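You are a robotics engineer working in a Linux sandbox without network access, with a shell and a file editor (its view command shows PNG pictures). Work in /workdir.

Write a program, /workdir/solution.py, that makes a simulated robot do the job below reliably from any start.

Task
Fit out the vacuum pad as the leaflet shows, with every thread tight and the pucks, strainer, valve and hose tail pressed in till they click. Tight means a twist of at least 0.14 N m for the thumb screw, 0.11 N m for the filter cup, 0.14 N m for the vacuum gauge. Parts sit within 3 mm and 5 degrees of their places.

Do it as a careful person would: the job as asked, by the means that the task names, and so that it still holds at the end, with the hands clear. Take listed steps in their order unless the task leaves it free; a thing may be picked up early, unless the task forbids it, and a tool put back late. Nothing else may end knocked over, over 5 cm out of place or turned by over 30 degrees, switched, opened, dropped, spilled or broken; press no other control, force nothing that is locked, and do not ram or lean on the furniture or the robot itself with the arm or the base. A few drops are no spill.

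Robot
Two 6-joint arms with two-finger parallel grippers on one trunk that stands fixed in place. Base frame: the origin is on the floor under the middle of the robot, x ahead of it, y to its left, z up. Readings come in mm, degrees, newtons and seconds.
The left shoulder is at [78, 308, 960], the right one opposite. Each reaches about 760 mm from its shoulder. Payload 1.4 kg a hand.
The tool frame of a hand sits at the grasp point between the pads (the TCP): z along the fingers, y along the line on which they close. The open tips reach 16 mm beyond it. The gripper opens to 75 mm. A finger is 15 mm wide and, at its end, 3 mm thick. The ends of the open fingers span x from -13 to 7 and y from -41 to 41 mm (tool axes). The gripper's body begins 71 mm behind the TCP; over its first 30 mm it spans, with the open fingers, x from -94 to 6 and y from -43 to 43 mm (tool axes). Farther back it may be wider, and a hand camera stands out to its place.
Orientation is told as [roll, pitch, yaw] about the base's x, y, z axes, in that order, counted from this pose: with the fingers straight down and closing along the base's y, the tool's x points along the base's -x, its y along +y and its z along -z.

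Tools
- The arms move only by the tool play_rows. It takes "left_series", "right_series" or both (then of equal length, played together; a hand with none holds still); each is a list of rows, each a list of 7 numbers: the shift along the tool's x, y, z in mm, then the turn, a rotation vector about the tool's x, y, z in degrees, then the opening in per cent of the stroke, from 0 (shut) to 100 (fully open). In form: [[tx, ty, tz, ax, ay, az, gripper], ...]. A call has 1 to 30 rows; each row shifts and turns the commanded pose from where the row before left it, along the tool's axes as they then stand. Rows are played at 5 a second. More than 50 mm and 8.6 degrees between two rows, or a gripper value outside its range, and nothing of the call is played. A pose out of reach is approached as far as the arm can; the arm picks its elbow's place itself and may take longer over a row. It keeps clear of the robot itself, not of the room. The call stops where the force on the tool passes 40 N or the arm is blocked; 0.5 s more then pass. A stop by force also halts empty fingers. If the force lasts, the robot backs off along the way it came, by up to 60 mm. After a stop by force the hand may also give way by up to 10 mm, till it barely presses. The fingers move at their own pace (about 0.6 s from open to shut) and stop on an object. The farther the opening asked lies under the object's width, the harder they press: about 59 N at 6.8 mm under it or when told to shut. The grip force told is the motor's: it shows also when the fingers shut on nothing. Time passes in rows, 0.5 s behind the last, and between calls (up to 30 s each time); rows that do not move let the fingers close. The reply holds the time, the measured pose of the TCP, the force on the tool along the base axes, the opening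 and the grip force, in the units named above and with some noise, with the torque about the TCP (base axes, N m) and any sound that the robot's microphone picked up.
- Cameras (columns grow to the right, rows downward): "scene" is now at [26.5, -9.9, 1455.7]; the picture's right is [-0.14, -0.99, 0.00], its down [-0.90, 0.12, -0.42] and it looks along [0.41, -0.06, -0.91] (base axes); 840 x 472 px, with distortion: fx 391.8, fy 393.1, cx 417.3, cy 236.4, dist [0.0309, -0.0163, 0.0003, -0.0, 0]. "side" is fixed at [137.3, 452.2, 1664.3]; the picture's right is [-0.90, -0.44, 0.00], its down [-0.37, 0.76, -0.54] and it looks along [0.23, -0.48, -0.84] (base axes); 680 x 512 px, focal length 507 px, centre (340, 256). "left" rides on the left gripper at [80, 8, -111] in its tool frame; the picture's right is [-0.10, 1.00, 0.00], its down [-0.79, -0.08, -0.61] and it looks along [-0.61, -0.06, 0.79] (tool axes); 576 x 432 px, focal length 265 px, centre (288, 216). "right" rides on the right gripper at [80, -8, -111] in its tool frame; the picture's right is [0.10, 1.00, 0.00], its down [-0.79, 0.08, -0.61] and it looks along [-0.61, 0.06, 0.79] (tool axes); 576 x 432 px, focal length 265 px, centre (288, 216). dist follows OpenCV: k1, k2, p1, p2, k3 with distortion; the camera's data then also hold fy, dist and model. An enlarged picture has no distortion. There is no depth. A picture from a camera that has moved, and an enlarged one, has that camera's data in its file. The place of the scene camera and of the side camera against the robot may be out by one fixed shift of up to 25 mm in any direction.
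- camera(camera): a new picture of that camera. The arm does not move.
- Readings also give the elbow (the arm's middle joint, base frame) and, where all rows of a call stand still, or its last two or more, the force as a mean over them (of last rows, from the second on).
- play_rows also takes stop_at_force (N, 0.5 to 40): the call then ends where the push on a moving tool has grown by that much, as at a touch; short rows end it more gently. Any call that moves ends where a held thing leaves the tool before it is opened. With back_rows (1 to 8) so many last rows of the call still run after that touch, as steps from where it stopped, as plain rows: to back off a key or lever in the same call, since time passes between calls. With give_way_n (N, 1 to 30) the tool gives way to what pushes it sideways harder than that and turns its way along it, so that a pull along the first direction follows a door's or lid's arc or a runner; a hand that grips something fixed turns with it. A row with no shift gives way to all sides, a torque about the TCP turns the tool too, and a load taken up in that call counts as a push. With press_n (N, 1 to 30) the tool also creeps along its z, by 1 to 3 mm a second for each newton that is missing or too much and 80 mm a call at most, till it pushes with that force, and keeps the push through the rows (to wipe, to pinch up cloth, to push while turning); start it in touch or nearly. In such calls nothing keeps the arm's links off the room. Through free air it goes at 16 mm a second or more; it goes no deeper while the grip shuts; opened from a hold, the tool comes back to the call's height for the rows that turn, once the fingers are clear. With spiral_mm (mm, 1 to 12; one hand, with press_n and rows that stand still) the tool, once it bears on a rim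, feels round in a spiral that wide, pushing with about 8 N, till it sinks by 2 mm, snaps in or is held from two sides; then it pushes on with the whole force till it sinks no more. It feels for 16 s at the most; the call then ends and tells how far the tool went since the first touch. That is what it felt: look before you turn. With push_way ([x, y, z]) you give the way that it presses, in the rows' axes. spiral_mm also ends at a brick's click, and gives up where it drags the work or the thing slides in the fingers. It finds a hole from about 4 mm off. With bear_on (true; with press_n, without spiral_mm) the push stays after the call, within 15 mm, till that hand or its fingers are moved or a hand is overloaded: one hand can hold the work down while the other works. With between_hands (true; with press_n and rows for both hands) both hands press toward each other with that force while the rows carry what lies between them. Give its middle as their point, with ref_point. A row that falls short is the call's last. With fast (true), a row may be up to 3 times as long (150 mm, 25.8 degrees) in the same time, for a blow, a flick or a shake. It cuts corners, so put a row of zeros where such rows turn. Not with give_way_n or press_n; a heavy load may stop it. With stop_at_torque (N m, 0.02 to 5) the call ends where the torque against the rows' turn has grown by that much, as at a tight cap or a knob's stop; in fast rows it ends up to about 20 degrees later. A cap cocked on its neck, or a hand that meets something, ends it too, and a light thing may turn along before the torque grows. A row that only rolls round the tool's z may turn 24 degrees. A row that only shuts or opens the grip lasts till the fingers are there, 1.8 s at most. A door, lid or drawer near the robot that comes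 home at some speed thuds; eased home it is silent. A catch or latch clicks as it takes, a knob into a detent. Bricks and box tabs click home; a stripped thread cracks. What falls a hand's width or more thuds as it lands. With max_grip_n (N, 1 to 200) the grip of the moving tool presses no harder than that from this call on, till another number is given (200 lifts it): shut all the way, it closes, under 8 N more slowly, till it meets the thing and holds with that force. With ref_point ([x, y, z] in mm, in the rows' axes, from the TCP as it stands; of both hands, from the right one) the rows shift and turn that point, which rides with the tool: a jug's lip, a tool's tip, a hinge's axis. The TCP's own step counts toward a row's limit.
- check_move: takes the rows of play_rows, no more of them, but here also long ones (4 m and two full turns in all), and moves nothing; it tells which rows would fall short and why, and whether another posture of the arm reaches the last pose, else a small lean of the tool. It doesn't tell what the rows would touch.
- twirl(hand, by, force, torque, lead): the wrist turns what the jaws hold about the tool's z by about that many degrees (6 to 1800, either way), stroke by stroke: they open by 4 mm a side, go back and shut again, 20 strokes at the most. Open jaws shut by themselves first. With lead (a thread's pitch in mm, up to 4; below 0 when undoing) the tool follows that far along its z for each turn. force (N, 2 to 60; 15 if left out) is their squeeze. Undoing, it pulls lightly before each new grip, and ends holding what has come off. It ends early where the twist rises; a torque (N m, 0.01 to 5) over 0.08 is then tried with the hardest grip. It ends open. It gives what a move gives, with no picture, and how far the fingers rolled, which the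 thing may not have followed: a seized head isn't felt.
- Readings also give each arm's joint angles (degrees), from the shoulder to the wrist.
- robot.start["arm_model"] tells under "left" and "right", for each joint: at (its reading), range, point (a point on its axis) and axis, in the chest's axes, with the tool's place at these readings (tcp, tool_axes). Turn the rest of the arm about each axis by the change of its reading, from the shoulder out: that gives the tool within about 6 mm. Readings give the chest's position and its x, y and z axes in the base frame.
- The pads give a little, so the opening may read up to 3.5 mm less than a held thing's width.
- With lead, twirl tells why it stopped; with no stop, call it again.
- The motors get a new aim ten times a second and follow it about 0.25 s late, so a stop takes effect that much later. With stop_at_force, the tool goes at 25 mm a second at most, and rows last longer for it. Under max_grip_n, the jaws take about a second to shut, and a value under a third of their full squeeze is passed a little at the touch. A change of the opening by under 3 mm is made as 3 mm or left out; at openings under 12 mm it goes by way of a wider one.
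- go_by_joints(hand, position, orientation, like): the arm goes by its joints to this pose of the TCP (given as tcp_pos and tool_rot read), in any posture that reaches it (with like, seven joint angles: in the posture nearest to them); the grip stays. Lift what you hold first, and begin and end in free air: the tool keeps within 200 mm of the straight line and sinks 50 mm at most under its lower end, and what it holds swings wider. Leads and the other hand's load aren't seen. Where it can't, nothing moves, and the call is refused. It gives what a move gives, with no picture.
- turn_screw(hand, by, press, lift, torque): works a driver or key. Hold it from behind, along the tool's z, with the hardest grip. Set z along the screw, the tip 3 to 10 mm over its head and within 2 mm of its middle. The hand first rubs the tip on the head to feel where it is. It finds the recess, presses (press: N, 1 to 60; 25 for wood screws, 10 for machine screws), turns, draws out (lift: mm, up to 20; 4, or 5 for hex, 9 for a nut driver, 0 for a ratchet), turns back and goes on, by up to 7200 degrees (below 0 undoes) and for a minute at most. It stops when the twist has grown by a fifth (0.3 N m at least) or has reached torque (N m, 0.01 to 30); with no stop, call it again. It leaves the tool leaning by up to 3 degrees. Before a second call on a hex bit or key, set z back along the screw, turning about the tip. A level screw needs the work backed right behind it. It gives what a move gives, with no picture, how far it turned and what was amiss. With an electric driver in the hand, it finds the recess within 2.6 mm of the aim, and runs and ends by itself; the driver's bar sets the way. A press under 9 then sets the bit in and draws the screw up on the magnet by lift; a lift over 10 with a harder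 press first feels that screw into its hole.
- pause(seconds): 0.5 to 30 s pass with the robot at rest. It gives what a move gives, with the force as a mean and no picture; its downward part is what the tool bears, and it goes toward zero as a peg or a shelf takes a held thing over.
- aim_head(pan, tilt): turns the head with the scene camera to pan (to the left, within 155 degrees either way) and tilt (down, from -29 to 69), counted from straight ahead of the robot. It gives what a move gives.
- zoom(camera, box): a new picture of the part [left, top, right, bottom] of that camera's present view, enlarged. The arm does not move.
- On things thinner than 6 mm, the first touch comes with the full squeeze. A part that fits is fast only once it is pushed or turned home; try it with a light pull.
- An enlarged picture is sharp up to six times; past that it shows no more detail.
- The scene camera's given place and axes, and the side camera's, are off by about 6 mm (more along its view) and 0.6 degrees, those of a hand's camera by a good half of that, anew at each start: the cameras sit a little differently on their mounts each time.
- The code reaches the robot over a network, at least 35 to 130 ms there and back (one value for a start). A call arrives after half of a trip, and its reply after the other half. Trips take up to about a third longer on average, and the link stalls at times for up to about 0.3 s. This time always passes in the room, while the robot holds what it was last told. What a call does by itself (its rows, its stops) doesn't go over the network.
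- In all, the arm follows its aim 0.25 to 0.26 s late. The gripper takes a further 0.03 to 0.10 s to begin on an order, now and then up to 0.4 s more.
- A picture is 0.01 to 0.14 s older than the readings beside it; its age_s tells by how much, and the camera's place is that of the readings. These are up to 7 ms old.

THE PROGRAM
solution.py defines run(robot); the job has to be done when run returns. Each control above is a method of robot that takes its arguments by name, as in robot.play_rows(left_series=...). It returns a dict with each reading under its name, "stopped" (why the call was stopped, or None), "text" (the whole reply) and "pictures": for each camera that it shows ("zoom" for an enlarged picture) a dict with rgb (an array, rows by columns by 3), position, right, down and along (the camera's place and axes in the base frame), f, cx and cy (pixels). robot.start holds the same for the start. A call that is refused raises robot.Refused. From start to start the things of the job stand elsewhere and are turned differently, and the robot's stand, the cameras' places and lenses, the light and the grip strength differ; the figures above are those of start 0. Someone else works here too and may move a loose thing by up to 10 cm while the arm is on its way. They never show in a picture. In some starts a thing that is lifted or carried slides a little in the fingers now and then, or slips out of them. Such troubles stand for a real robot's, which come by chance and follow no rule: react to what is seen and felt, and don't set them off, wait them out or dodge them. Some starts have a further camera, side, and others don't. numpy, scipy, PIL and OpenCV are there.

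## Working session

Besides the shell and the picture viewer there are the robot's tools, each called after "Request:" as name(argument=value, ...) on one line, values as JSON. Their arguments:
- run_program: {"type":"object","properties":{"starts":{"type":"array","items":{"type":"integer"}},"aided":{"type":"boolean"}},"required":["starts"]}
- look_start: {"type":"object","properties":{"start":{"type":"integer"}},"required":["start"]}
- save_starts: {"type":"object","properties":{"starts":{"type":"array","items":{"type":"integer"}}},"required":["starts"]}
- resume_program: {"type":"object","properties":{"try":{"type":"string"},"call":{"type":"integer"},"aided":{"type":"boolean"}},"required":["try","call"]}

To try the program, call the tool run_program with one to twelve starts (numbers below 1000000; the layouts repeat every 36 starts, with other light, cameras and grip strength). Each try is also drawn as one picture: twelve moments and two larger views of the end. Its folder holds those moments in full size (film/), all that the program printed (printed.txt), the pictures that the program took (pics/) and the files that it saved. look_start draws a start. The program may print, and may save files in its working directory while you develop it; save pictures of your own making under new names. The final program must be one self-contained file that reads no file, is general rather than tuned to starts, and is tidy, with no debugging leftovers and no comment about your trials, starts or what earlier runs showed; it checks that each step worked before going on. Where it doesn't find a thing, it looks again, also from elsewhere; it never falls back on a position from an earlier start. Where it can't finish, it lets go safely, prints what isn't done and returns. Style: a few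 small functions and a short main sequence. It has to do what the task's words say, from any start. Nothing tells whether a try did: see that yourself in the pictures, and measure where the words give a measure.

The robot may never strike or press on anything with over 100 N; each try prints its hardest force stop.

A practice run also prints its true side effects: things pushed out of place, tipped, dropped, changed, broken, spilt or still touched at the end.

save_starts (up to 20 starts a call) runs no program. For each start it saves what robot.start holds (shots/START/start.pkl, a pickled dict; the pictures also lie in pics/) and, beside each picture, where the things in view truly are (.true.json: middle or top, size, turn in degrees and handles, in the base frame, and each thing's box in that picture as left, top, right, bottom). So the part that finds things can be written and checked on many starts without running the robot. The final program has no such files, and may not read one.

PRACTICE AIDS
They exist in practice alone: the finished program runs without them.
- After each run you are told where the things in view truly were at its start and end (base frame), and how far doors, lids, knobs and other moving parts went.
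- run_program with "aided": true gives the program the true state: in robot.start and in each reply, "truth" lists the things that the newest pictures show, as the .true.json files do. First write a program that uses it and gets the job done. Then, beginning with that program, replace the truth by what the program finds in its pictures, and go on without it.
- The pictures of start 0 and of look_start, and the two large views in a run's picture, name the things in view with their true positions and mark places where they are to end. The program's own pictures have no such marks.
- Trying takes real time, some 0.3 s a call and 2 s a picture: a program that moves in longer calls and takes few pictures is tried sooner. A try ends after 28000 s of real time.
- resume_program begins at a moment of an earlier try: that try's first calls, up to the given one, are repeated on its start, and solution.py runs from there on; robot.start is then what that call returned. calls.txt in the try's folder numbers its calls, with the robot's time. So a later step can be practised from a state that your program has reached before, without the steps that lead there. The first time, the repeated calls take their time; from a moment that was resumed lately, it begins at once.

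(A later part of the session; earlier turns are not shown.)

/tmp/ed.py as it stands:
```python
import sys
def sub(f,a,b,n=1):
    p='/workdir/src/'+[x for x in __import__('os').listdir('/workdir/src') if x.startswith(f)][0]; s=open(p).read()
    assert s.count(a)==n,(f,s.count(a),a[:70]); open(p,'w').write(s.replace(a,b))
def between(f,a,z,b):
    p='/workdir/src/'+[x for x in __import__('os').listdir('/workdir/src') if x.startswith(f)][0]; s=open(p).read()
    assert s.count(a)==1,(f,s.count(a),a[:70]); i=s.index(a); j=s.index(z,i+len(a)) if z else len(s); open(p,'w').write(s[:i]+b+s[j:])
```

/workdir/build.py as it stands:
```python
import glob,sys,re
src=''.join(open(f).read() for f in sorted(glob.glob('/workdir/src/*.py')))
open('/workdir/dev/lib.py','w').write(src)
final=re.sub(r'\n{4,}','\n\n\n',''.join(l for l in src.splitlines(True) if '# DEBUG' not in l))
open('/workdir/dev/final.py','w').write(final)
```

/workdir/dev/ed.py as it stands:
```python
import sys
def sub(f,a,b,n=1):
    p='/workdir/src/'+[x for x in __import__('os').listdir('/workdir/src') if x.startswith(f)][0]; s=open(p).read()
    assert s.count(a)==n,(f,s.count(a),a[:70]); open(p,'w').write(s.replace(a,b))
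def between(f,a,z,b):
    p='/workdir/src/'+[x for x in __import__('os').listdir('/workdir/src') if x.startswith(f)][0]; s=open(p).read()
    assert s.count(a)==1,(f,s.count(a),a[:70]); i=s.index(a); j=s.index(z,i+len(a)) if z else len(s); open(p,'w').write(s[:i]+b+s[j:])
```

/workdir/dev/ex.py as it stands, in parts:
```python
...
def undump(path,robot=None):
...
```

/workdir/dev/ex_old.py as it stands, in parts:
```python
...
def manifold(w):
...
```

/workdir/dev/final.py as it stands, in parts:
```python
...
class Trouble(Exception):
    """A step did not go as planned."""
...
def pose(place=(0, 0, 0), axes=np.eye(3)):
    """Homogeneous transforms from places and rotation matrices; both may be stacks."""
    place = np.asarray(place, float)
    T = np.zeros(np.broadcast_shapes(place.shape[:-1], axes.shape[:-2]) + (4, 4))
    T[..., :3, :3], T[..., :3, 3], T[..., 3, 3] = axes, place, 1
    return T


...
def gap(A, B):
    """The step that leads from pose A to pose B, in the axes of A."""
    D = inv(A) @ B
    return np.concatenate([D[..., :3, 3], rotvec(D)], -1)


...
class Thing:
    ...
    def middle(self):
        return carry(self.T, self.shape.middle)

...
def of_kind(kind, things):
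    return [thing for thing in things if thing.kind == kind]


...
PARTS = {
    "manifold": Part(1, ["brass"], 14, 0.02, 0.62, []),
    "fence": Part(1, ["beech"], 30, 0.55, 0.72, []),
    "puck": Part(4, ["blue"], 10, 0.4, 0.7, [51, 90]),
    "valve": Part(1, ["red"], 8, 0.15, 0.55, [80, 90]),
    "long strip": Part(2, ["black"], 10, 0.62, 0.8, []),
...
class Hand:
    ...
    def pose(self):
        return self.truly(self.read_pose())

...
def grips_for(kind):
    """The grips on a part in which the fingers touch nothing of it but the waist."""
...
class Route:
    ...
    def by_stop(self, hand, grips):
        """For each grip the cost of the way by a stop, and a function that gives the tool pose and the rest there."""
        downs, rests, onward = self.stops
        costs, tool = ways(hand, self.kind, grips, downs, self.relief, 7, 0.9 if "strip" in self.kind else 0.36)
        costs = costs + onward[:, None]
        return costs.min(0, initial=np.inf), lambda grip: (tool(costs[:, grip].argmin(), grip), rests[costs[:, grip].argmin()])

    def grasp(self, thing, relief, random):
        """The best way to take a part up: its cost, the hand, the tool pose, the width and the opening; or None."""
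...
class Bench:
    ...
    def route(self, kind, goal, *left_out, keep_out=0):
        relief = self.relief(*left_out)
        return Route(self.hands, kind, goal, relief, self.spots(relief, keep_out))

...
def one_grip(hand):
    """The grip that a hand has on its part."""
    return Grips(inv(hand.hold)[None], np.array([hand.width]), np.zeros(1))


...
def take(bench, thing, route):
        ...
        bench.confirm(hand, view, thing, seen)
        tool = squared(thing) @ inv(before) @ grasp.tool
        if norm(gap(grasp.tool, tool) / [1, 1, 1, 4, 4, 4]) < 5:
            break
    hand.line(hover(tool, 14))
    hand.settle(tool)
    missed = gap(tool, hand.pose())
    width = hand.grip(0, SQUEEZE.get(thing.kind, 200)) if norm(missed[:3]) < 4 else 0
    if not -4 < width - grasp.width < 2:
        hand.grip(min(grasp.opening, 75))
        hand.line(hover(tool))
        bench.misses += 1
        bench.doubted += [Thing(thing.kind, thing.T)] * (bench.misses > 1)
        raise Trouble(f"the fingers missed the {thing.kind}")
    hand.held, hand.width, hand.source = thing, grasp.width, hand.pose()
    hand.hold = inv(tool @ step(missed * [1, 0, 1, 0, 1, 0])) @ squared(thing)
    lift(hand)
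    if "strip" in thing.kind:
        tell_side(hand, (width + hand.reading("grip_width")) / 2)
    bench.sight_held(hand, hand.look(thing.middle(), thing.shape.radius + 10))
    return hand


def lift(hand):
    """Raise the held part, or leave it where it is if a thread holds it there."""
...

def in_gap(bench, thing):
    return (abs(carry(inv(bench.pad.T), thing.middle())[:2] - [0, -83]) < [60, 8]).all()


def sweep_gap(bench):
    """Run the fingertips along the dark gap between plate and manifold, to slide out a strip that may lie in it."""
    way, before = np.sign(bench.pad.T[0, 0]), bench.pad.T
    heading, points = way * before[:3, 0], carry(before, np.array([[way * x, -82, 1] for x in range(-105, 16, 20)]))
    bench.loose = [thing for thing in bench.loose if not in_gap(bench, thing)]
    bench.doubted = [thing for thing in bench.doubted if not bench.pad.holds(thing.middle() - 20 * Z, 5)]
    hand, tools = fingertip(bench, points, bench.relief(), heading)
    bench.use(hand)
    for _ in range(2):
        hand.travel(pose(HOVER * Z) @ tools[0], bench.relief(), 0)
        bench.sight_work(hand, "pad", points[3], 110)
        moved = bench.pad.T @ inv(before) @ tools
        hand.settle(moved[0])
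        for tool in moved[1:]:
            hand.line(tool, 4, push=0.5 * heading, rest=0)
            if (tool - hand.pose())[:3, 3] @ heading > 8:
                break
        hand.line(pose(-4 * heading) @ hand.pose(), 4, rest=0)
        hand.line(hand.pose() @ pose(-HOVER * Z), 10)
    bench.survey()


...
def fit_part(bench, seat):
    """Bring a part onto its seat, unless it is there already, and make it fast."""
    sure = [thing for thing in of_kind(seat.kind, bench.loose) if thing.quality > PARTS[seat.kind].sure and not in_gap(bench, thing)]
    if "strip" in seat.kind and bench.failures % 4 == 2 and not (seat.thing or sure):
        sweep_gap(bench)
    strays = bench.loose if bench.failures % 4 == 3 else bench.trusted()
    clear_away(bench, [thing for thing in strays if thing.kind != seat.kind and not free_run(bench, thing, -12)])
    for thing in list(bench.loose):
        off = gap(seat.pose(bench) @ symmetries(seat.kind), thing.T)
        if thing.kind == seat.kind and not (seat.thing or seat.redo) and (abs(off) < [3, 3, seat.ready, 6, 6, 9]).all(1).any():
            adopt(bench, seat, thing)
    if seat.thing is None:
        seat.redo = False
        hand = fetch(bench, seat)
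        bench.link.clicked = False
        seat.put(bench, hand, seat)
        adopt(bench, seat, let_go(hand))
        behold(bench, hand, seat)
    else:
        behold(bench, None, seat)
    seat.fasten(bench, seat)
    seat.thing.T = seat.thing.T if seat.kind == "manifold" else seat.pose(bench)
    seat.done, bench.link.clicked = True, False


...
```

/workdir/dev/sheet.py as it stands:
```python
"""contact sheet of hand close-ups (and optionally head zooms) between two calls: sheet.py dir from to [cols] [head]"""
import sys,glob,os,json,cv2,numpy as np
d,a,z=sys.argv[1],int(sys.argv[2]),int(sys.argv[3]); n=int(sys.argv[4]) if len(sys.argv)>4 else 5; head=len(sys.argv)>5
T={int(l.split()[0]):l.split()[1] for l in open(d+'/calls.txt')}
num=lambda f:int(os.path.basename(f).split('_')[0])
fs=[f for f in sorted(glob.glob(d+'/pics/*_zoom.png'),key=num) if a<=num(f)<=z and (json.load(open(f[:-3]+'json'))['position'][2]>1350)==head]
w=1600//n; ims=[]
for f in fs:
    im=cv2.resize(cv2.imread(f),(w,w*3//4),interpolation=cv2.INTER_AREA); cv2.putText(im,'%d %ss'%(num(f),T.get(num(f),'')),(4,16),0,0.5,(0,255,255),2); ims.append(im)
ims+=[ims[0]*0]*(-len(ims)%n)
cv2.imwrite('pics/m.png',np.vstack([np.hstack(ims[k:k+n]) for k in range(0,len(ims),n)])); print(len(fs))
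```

```bash
cd /workdir; cat dev/endpics.py; python3 dev/endpics.py 13,11,9,7 runs/088_start50 runs/088_start51; ls -la --time-style=full-iso runs/088_start50 runs/088_start51 | cut -c30-; ls -t --time-style=full-iso -l runs/088_start50/pics | sed -n '2p;$p';  ls -t --time-style=full-iso -l runs/088_start51/pics | sed -n '2p;$p'
```

```text
"""montage of hand close-ups of some tries, counted from the end: endpics.py 7,8,11 dir..."""
import sys,glob,os,cv2,numpy as np
ks=[int(k) for k in sys.argv[1].split(',')]; n=len(ks); rows=[]
for d in sys.argv[2:]:
    fs=sorted(glob.glob(d+'/pics/*_zoom.png'),key=lambda f:int(os.path.basename(f).split('_')[0]))
    ims=[cv2.resize(cv2.imread(fs[-k]),(1600//n,1200//n),interpolation=cv2.INTER_AREA) for k in ks]
    cv2.putText(ims[0],os.path.basename(d),(4,16),0,0.5,(0,255,255),1)
    rows.append(np.hstack(ims))
cv2.imwrite('pics/m.png',np.vstack(rows))


 4096 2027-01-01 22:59:48.638130469 +0000 .
 4096 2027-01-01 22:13:06.978028071 +0000 ..
42813 1970-01-01 00:00:00.000000000 +0000 calls.txt
 4096 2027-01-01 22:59:48.402130461 +0000 film
50895 1970-01-01 00:00:00.000000000 +0000 film.png
20480 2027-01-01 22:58:57.071764892 +0000 pics
  157 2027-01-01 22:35:47.498077797 +0000 printed.txt
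22133 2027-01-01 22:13:06.984348850 +0000 solution.py



 4096 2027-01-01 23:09:59.130152782 +0000 .
 4096 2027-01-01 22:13:06.978028071 +0000 ..
50213 1970-01-01 00:00:00.000000000 +0000 calls.txt
 4096 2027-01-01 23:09:58.882152773 +0000 film
47424 1970-01-01 00:00:00.000000000 +0000 film.png
36864 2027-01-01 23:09:08.523459997 +0000 pics
  431 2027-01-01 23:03:08.638137779 +0000 printed.txt
22133 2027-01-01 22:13:06.786679132 +0000 solution.py
-rw-r--r-- 1 agent agent    196 1970-01-01 00:00:00.000000000 +0000 000_left.json
-rw-r--r-- 1 agent agent 366511 1970-01-01 00:00:00.000000000 +0000 998_zoom.png
-rw-r--r-- 1 agent agent    197 1970-01-01 00:00:00.000000000 +0000 000_left.json
-rw-r--r-- 1 agent agent 341785 1970-01-01 00:00:00.000000000 +0000 985_zoom.png
```

View /workdir/pics/m.png

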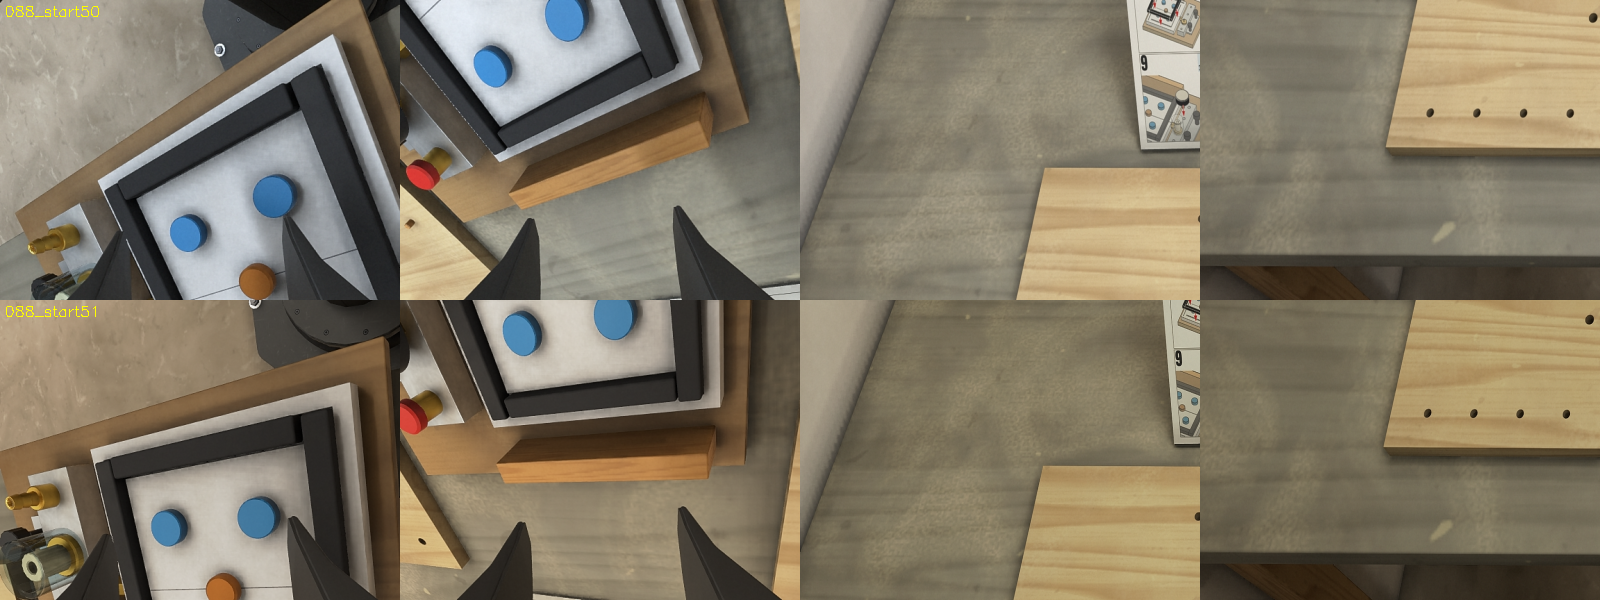

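```bash
cd /workdir; for d in runs/07[1-8]_* runs/06[1-9]_* runs/05[5-9]_*; do echo $d $(date -r $d/solution.py +%H:%M) $(date -r $d/film +%H:%M) $(wc -l < $d/calls.txt); done | tail -42; python3 dev/endpics.py 21,20,19,18,17 runs/088_start50 runs/088_start51 runs/078_start46 runs/078_start47; cp pics/m.png pics/m2.png; ls runs/088_start51/pics | sed 's/_.*//' | sort -n | tail -1
```

```text
runs/077_start35 18:41 18:56 646
runs/077_start42 18:41 18:57 766
runs/077_start43 18:41 19:06 1109
runs/078_start46 19:17 20:20 2339
runs/078_start47 19:17 19:59 1634
runs/078_start48 19:17 20:23 2491
runs/078_start49 19:17 20:23 2342
runs/061_start30 09:34 1628
runs/061_start31 09:34 1638
runs/061_start32 09:34 1989
runs/061_start33 09:34 1661
runs/062_start32 10:41 238
runs/063_start13 10:48 342
runs/063_start32 10:48 317
runs/064_start32 10:58 188
runs/065_start13 11:04 321
runs/065_start32 11:04 317
runs/067_start13 11:17 361
runs/067_start32 11:17 307
runs/068_start34 11:26 1923
runs/068_start35 11:26 1627
runs/068_start36 11:26 386
runs/068_start37 11:26 2335
runs/069_start36 12:31 241
runs/069_start37 12:31 1103
runs/055_start1 03:31 753
runs/055_start21 03:31 1687
runs/055_start22 03:31 1550
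runs/055_start7 03:31 1768
runs/056_start1 05:04 122
runs/057_start24 05:09 764
runs/057_start25 05:09 1157
runs/057_start26 05:09 1818
runs/057_start27 05:09 1941
runs/058_start24 05:59 2314
runs/058_start25 05:59 2773
runs/058_start28 05:59 2087
runs/058_start29 05:59 2534
runs/059_start12 07:14 1085
runs/059_start13 07:14 1912
runs/059_start28 07:14 2029
runs/059_start9 07:14 1101
2297date: runs/071_start38/film: No such file or directory
date: runs/071_start39/film: No such file or directory
date: runs/071_start40/film: No such file or directory
date: runs/071_start41/film: No such file or directory
date: runs/061_start30/film: No such file or directory
date: runs/061_start31/film: No such file or directory
date: runs/061_start32/film: No such file or directory
date: runs/061_start33/film: No such file or directory
date: runs/062_start32/film: No such file or directory
date: runs/063_start13/film: No such file or directory
date: runs/063_start32/film: No such file or directory
date: runs/064_start32/film: No such file or directory
date: runs/065_start13/film: No such file or directory
date: runs/065_start32/film: No such file or directory
date: runs/067_start13/film: No such file or directory
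date: runs/067_start32/film: No such file or directory
date: runs/068_start34/film: No such file or directory
date: runs/068_start35/film: No such file or directory
date: runs/068_start36/film: No such file or directory
date: runs/068_start37/film: No such file or directory
date: runs/069_start36/film: No such file or directory
date: runs/069_start37/film: No such file or directory
date: runs/055_start1/film: No such file or directory
date: runs/055_start21/film: No such file or directory
date: runs/055_start22/film: No such file or directory
date: runs/055_start7/film: No such file or directory
date: runs/056_start1/film: No such file or directory
date: runs/057_start24/film: No such file or directory
date: runs/057_start25/film: No such file or directory
date: runs/057_start26/film: No such file or directory
date: runs/057_start27/film: No such file or directory
date: runs/058_start24/film: No such file or directory
date: runs/058_start25/film: No such file or directory
date: runs/058_start28/film: No such file or directory
date: runs/058_start29/film: No such file or directory
date: runs/059_start12/film: No such file or directory
date: runs/059_start13/film: No such file or directory
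date: runs/059_start28/film: No such file or directory
date: runs/059_start9/film: No such file or directory
```

View /workdir/pics/m2.png

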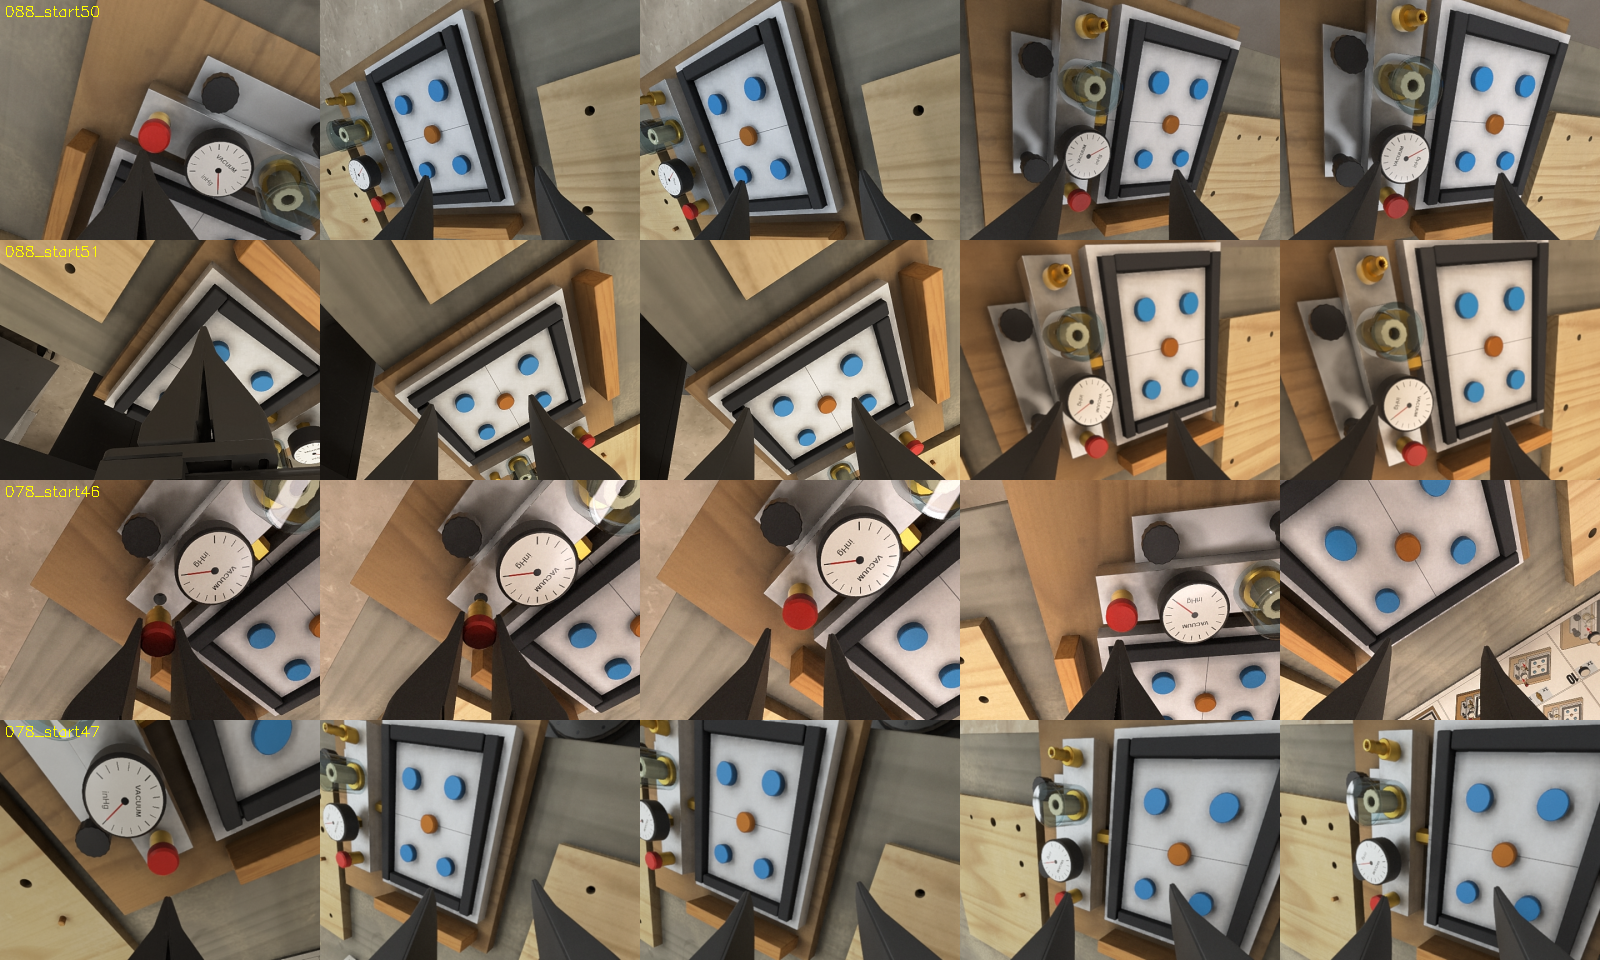

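```bash
cd /workdir; python3 dev/sheet.py runs/088_start51 1640 2200 6; grep -n "" runs/088_start51/calls.txt | sed -n '1,3p'
```

```text
77
1:1 1.8 s go_by_joints
2:2 2.8 s go_by_joints
3:3 4.0 s aim_head
```

View /workdir/pics/m.png

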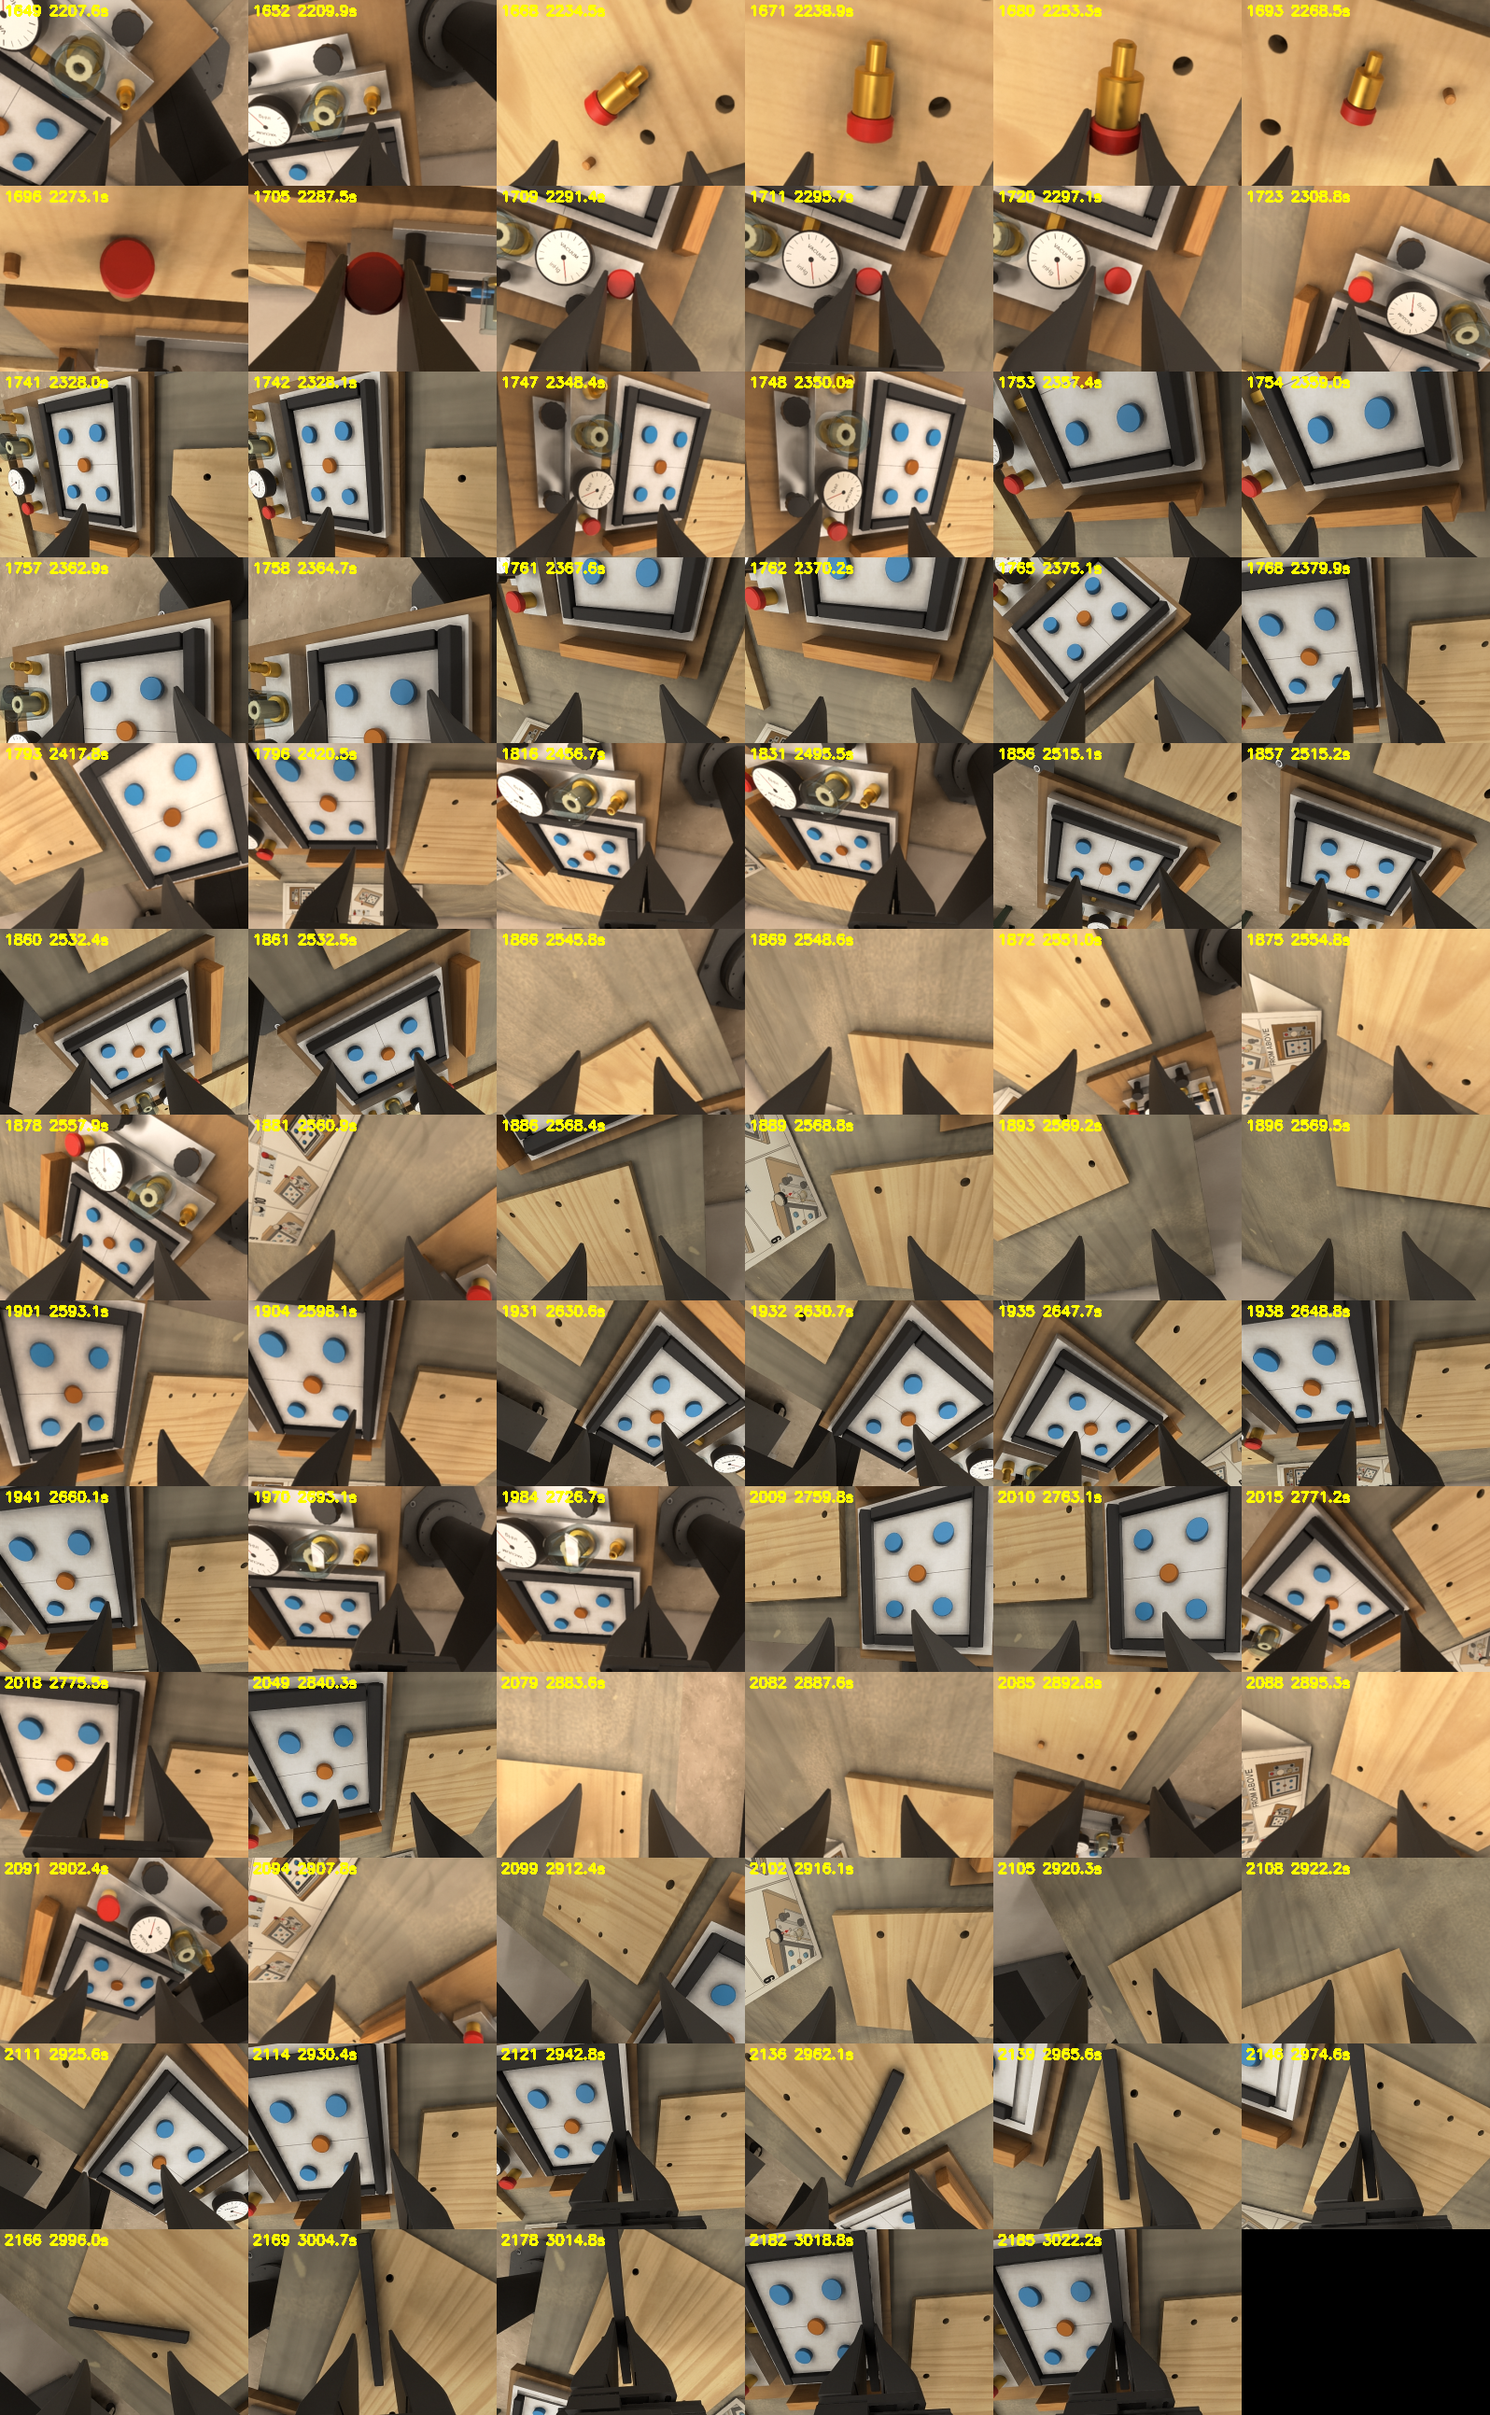

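```bash
cd /workdir; awk '$1>=1688 && $1<=1712' runs/088_start51/calls.txt | tr '\n' ';'; echo; awk '$1>=1820 && $1<=1845' runs/088_start51/calls.txt | tr '\n' ';'; echo; awk '$1>=1858 && $1<=1885' runs/088_start51/calls.txt | tr '\n' ';'; ls runs/088_start51; python3 - <<'EOF'
import cv2,numpy as np
ims=[cv2.imread('/workdir/runs/088_start51/pics/%d_zoom.png'%k) for k in (1758,1768,1904,1941,2018,2114)]
ims=[cv2.resize(i,(533,400)) for i in ims]
cv2.imwrite('/workdir/pics/m.png',np.vstack([np.hstack(ims[:3]),np.hstack(ims[3:])]))
EOF
grep -l "missed the long\|missed the short" runs/*/log.txt 2>/dev/null | tail -8 | while read f; do echo $f; grep -B1 "TROUBLE the fingers missed the .* strip" $f | grep grip; done
```

```text
1688 2264.8 s zoom;1689 2264.9 s zoom;1690 2267.5 s play_rows;1691 2268.3 s go_by_joints;1692 2268.4 s zoom;1693 2268.5 s zoom;1694 2272.2 s play_rows;1695 2273.0 s go_by_joints;1696 2273.1 s zoom;1697 2279.8 s play_rows;1698 2280.6 s go_by_joints;1699 2280.7 s zoom;1700 2282.1 s play_rows;1701 2282.9 s play_rows;1702 2284.3 s play_rows;1703 2285.3 s play_rows;1704 2286.3 s play_rows;1705 2287.5 s play_rows;1706 2288.3 s play_rows;1707 2289.3 s play_rows;1708 2290.2 s play_rows;1709 2291.4 s play_rows;1710 2294.9 s play_rows;1711 2295.7 s go_by_joints;1712 2296.0 s zoom;
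1820 2474.0 s play_rows;1821 2474.8 s go_by_joints;1822 2474.9 s zoom;1823 2478.9 s play_rows;1824 2479.7 s go_by_joints;1825 2479.8 s zoom;1826 2483.5 s play_rows;1827 2484.3 s go_by_joints;1828 2487.7 s play_rows;1829 2488.5 s go_by_joints;1830 2488.6 s zoom;1831 2495.5 s play_rows;1832 2496.3 s go_by_joints;1833 2496.4 s zoom;1834 2497.8 s play_rows;1835 2498.7 s play_rows;1836 2500.4 s play_rows;1837 2501.2 s play_rows;1838 2502.6 s play_rows;1839 2503.6 s play_rows;1840 2504.4 s play_rows;1841 2505.6 s play_rows;1842 2506.4 s play_rows;1843 2507.2 s play_rows;1844 2508.2 s play_rows;1845 2509.4 s play_rows;
1858 2531.5 s play_rows;1859 2532.3 s go_by_joints;1860 2532.4 s zoom;1861 2532.5 s zoom;1862 2537.2 s play_rows;1863 2538.0 s go_by_joints;1864 2538.1 s zoom;1865 2545.0 s play_rows;1866 2545.8 s go_by_joints;1867 2545.8 s zoom;1868 2547.8 s play_rows;1869 2548.6 s go_by_joints;1870 2548.8 s zoom;1871 2550.2 s play_rows;1872 2551.0 s play_rows;1873 2552.6 s play_rows;1874 2553.4 s play_rows;1875 2554.8 s play_rows;1876 2555.6 s play_rows;1877 2557.0 s play_rows;1878 2557.9 s play_rows;1879 2558.9 s play_rows;1880 2560.1 s play_rows;1881 2560.9 s play_rows;1882 2561.9 s play_rows;1883 2562.9 s play_rows;1884 2564.1 s play_rows;1885 2567.6 s play_rows;calls.txt
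film
film.png
pics
printed.txt
solution.py
runs/039_start5/log.txt
 grip 0.0 [-1.1 -0.6 -0.3  0.   0.1  0. ]
 grip 0.0 [ 0.4  0.3 -0.6 -0.2  0.2 -0.2]
runs/041_start0/log.txt
 grip 0 [-4.9 -1.3 -4.6  0.3 -1.   0.1]
 grip 0 [-5.  -0.5 -4.5  0.2 -1.1 -0.2]
 grip 0 [-3.9  1.6 -5.6 -0.3 -0.3  0.1]
runs/057_start27/log.txt
 grip 0.0 [ 1.5 -0.4  0.9 -0.   0.1  0.1]
runs/062_start32/log.txt
 grip 0 [-3.6  0.8 -9.3 -0.1 -0.1 -0.1]
runs/067_start13/log.txt
 grip 0.0 [-1.   0.  -0.6 -0.  -0.  -0.1]
```

View /workdir/pics/m.png

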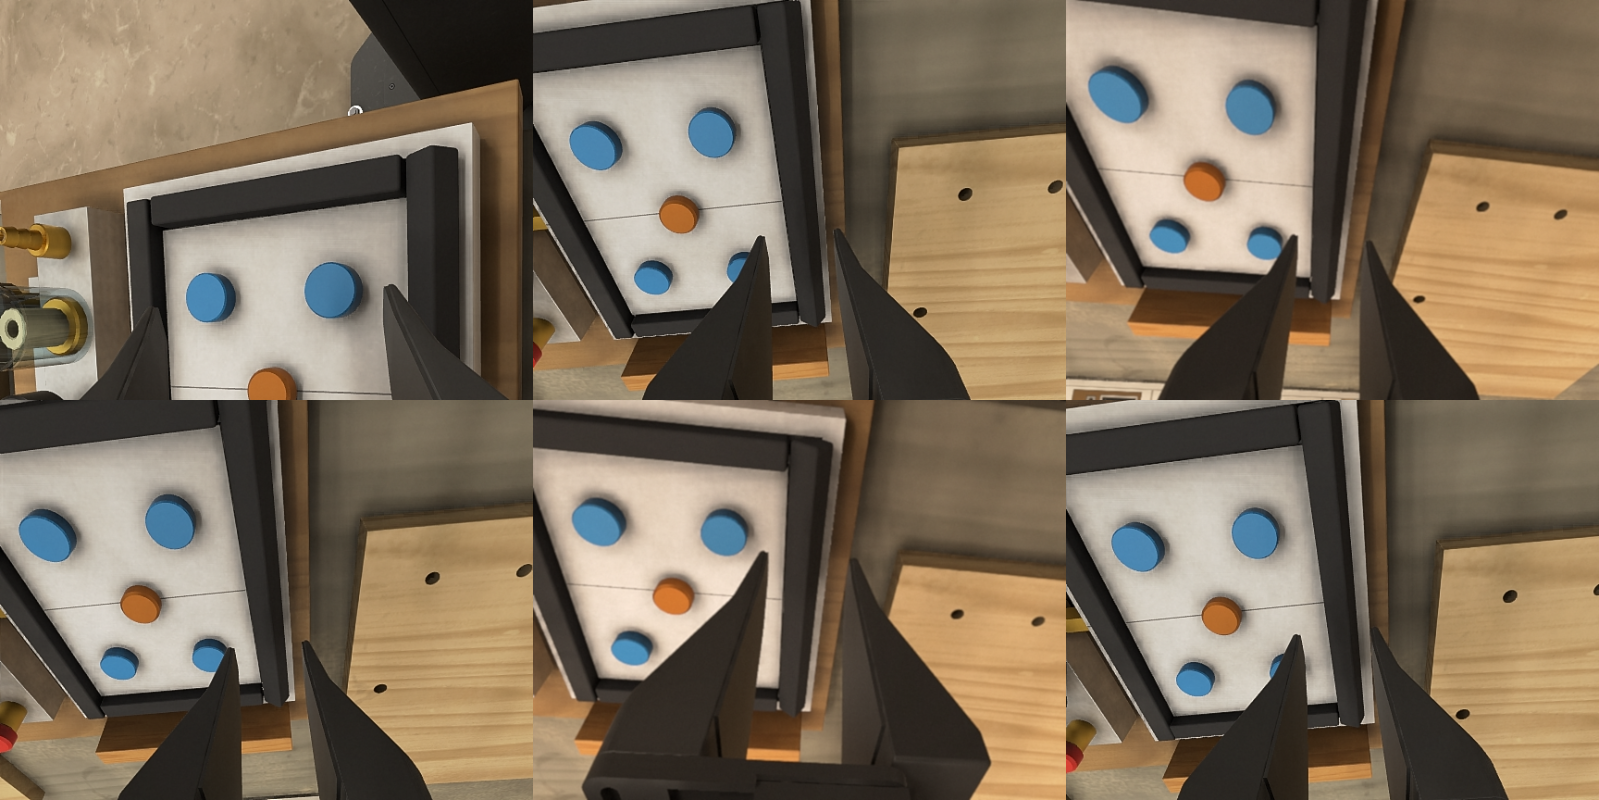

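```bash
cd /workdir/dev; cat > p93.py <<'EOF'
from ed import *
sub('h','''    if not -4 < width - grasp.width < 2:
''','''    edgewise = "strip" in thing.kind and 14 <= width < 18
    if not (-4 < width - grasp.width < 2 or edgewise):
''')
sub('h','''    hand.held, hand.width, hand.source = thing, grasp.width, hand.pose()
''','''    hand.held, hand.width, hand.source = thing, 14 if edgewise else grasp.width, hand.pose()
''')
sub('h','''    lift(hand)
    if "strip" in thing.kind:
''','''    lift(hand)
    if edgewise:
        raise Trouble(f"the {thing.kind} is held across its corners")
    if "strip" in thing.kind:
''')
sub('i','''    sure = [thing for thing in of_kind(seat.kind, bench.loose) if thing.quality > PARTS[seat.kind].sure and not in_gap(bench, thing)]
    if "strip" in seat.kind and bench.failures % 4 == 2 and not (seat.thing or sure):
        sweep_gap(bench)
''','''    if "strip" in seat.kind and bench.failures % 4 == 2 and not (seat.thing or in_plain_sight(bench, seat)):
        sweep_gap(bench)
''')
sub('h','''def sweep_gap(bench):''','''def in_plain_sight(bench, seat):
    """Whether a loose part for the seat is known to lie on it, or is clearly seen anywhere but in the gap."""
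    return any(norm(thing.middle() - seat.pose(bench)[:3, 3]) < 8 or thing.quality > PARTS[seat.kind].sure and not in_gap(bench, thing)
               for thing in of_kind(seat.kind, bench.loose))


def sweep_gap(bench):''')
sub('h','''def in_gap(bench, thing):
''','''def in_gap(bench, thing):
    """Whether a thing lies between the plate and the manifold."""
''')
EOF
python3 p93.py; cd /workdir; python3 build.py; cat > dev/gp5.py <<'EOF'
import sys; sys.path.insert(0,'/workdir/dev')
from ex import *
b=undump('/workdir/dev/ck/r48.pkl')
print([in_plain_sight(b,b.seats[k]) for k in (8,9,11)])
h=b.hands[0]; s=of_kind('long strip',b.loose)[0]
g=grips_for('long strip'); k=g.cost.argmin(); h.held,h.hold,h.width=s,inv(g.T[k]),14
r=b.route('long strip',None,keep_out=200); c,stop=r.by_stop(h,one_grip(h)); print(c,stop(0)[0])
EOF
OMP_NUM_THREADS=1 python3 dev/gp5.py && cp dev/final.py dev/final_089.py && cp -r src dev/src_089 && cp dev/final.py solution.py; diff dev/final_088.py solution.py; df -h /workdir | tail -1
```

```text
[True, True, False]
[inf] [[  -0.    -1.     0.   309.2]
 [  -0.6    0.     0.8 -283.8]
 [  -0.8    0.    -0.6  771.9]
 [   0.     0.     0.     1. ]]
1629c1629,1630
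<     if not -4 < width - grasp.width < 2:
---
>     edgewise = "strip" in thing.kind and 14 <= width < 18
>     if not (-4 < width - grasp.width < 2 or edgewise):
1635c1636
<     hand.held, hand.width, hand.source = thing, grasp.width, hand.pose()
---
>     hand.held, hand.width, hand.source = thing, 14 if edgewise else grasp.width, hand.pose()
1637a1639,1640
>     if edgewise:
>         raise Trouble(f"the {thing.kind} is held across its corners")
1949a1953
>     """Whether a thing lies between the plate and the manifold."""
1952a1957,1962
> def in_plain_sight(bench, seat):
>     """Whether a loose part for the seat is known to lie on it, or is clearly seen anywhere but in the gap."""
>     return any(norm(thing.middle() - seat.pose(bench)[:3, 3]) < 8 or thing.quality > PARTS[seat.kind].sure and not in_gap(bench, thing)
>                for thing in of_kind(seat.kind, bench.loose))
> 
> 
2213,2214c2223
<     sure = [thing for thing in of_kind(seat.kind, bench.loose) if thing.quality > PARTS[seat.kind].sure and not in_gap(bench, thing)]
<     if "strip" in seat.kind and bench.failures % 4 == 2 and not (seat.thing or sure):
---
>     if "strip" in seat.kind and bench.failures % 4 == 2 and not (seat.thing or in_plain_sight(bench, seat)):
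/dev/vda        252G   14G   68G  17% /
```

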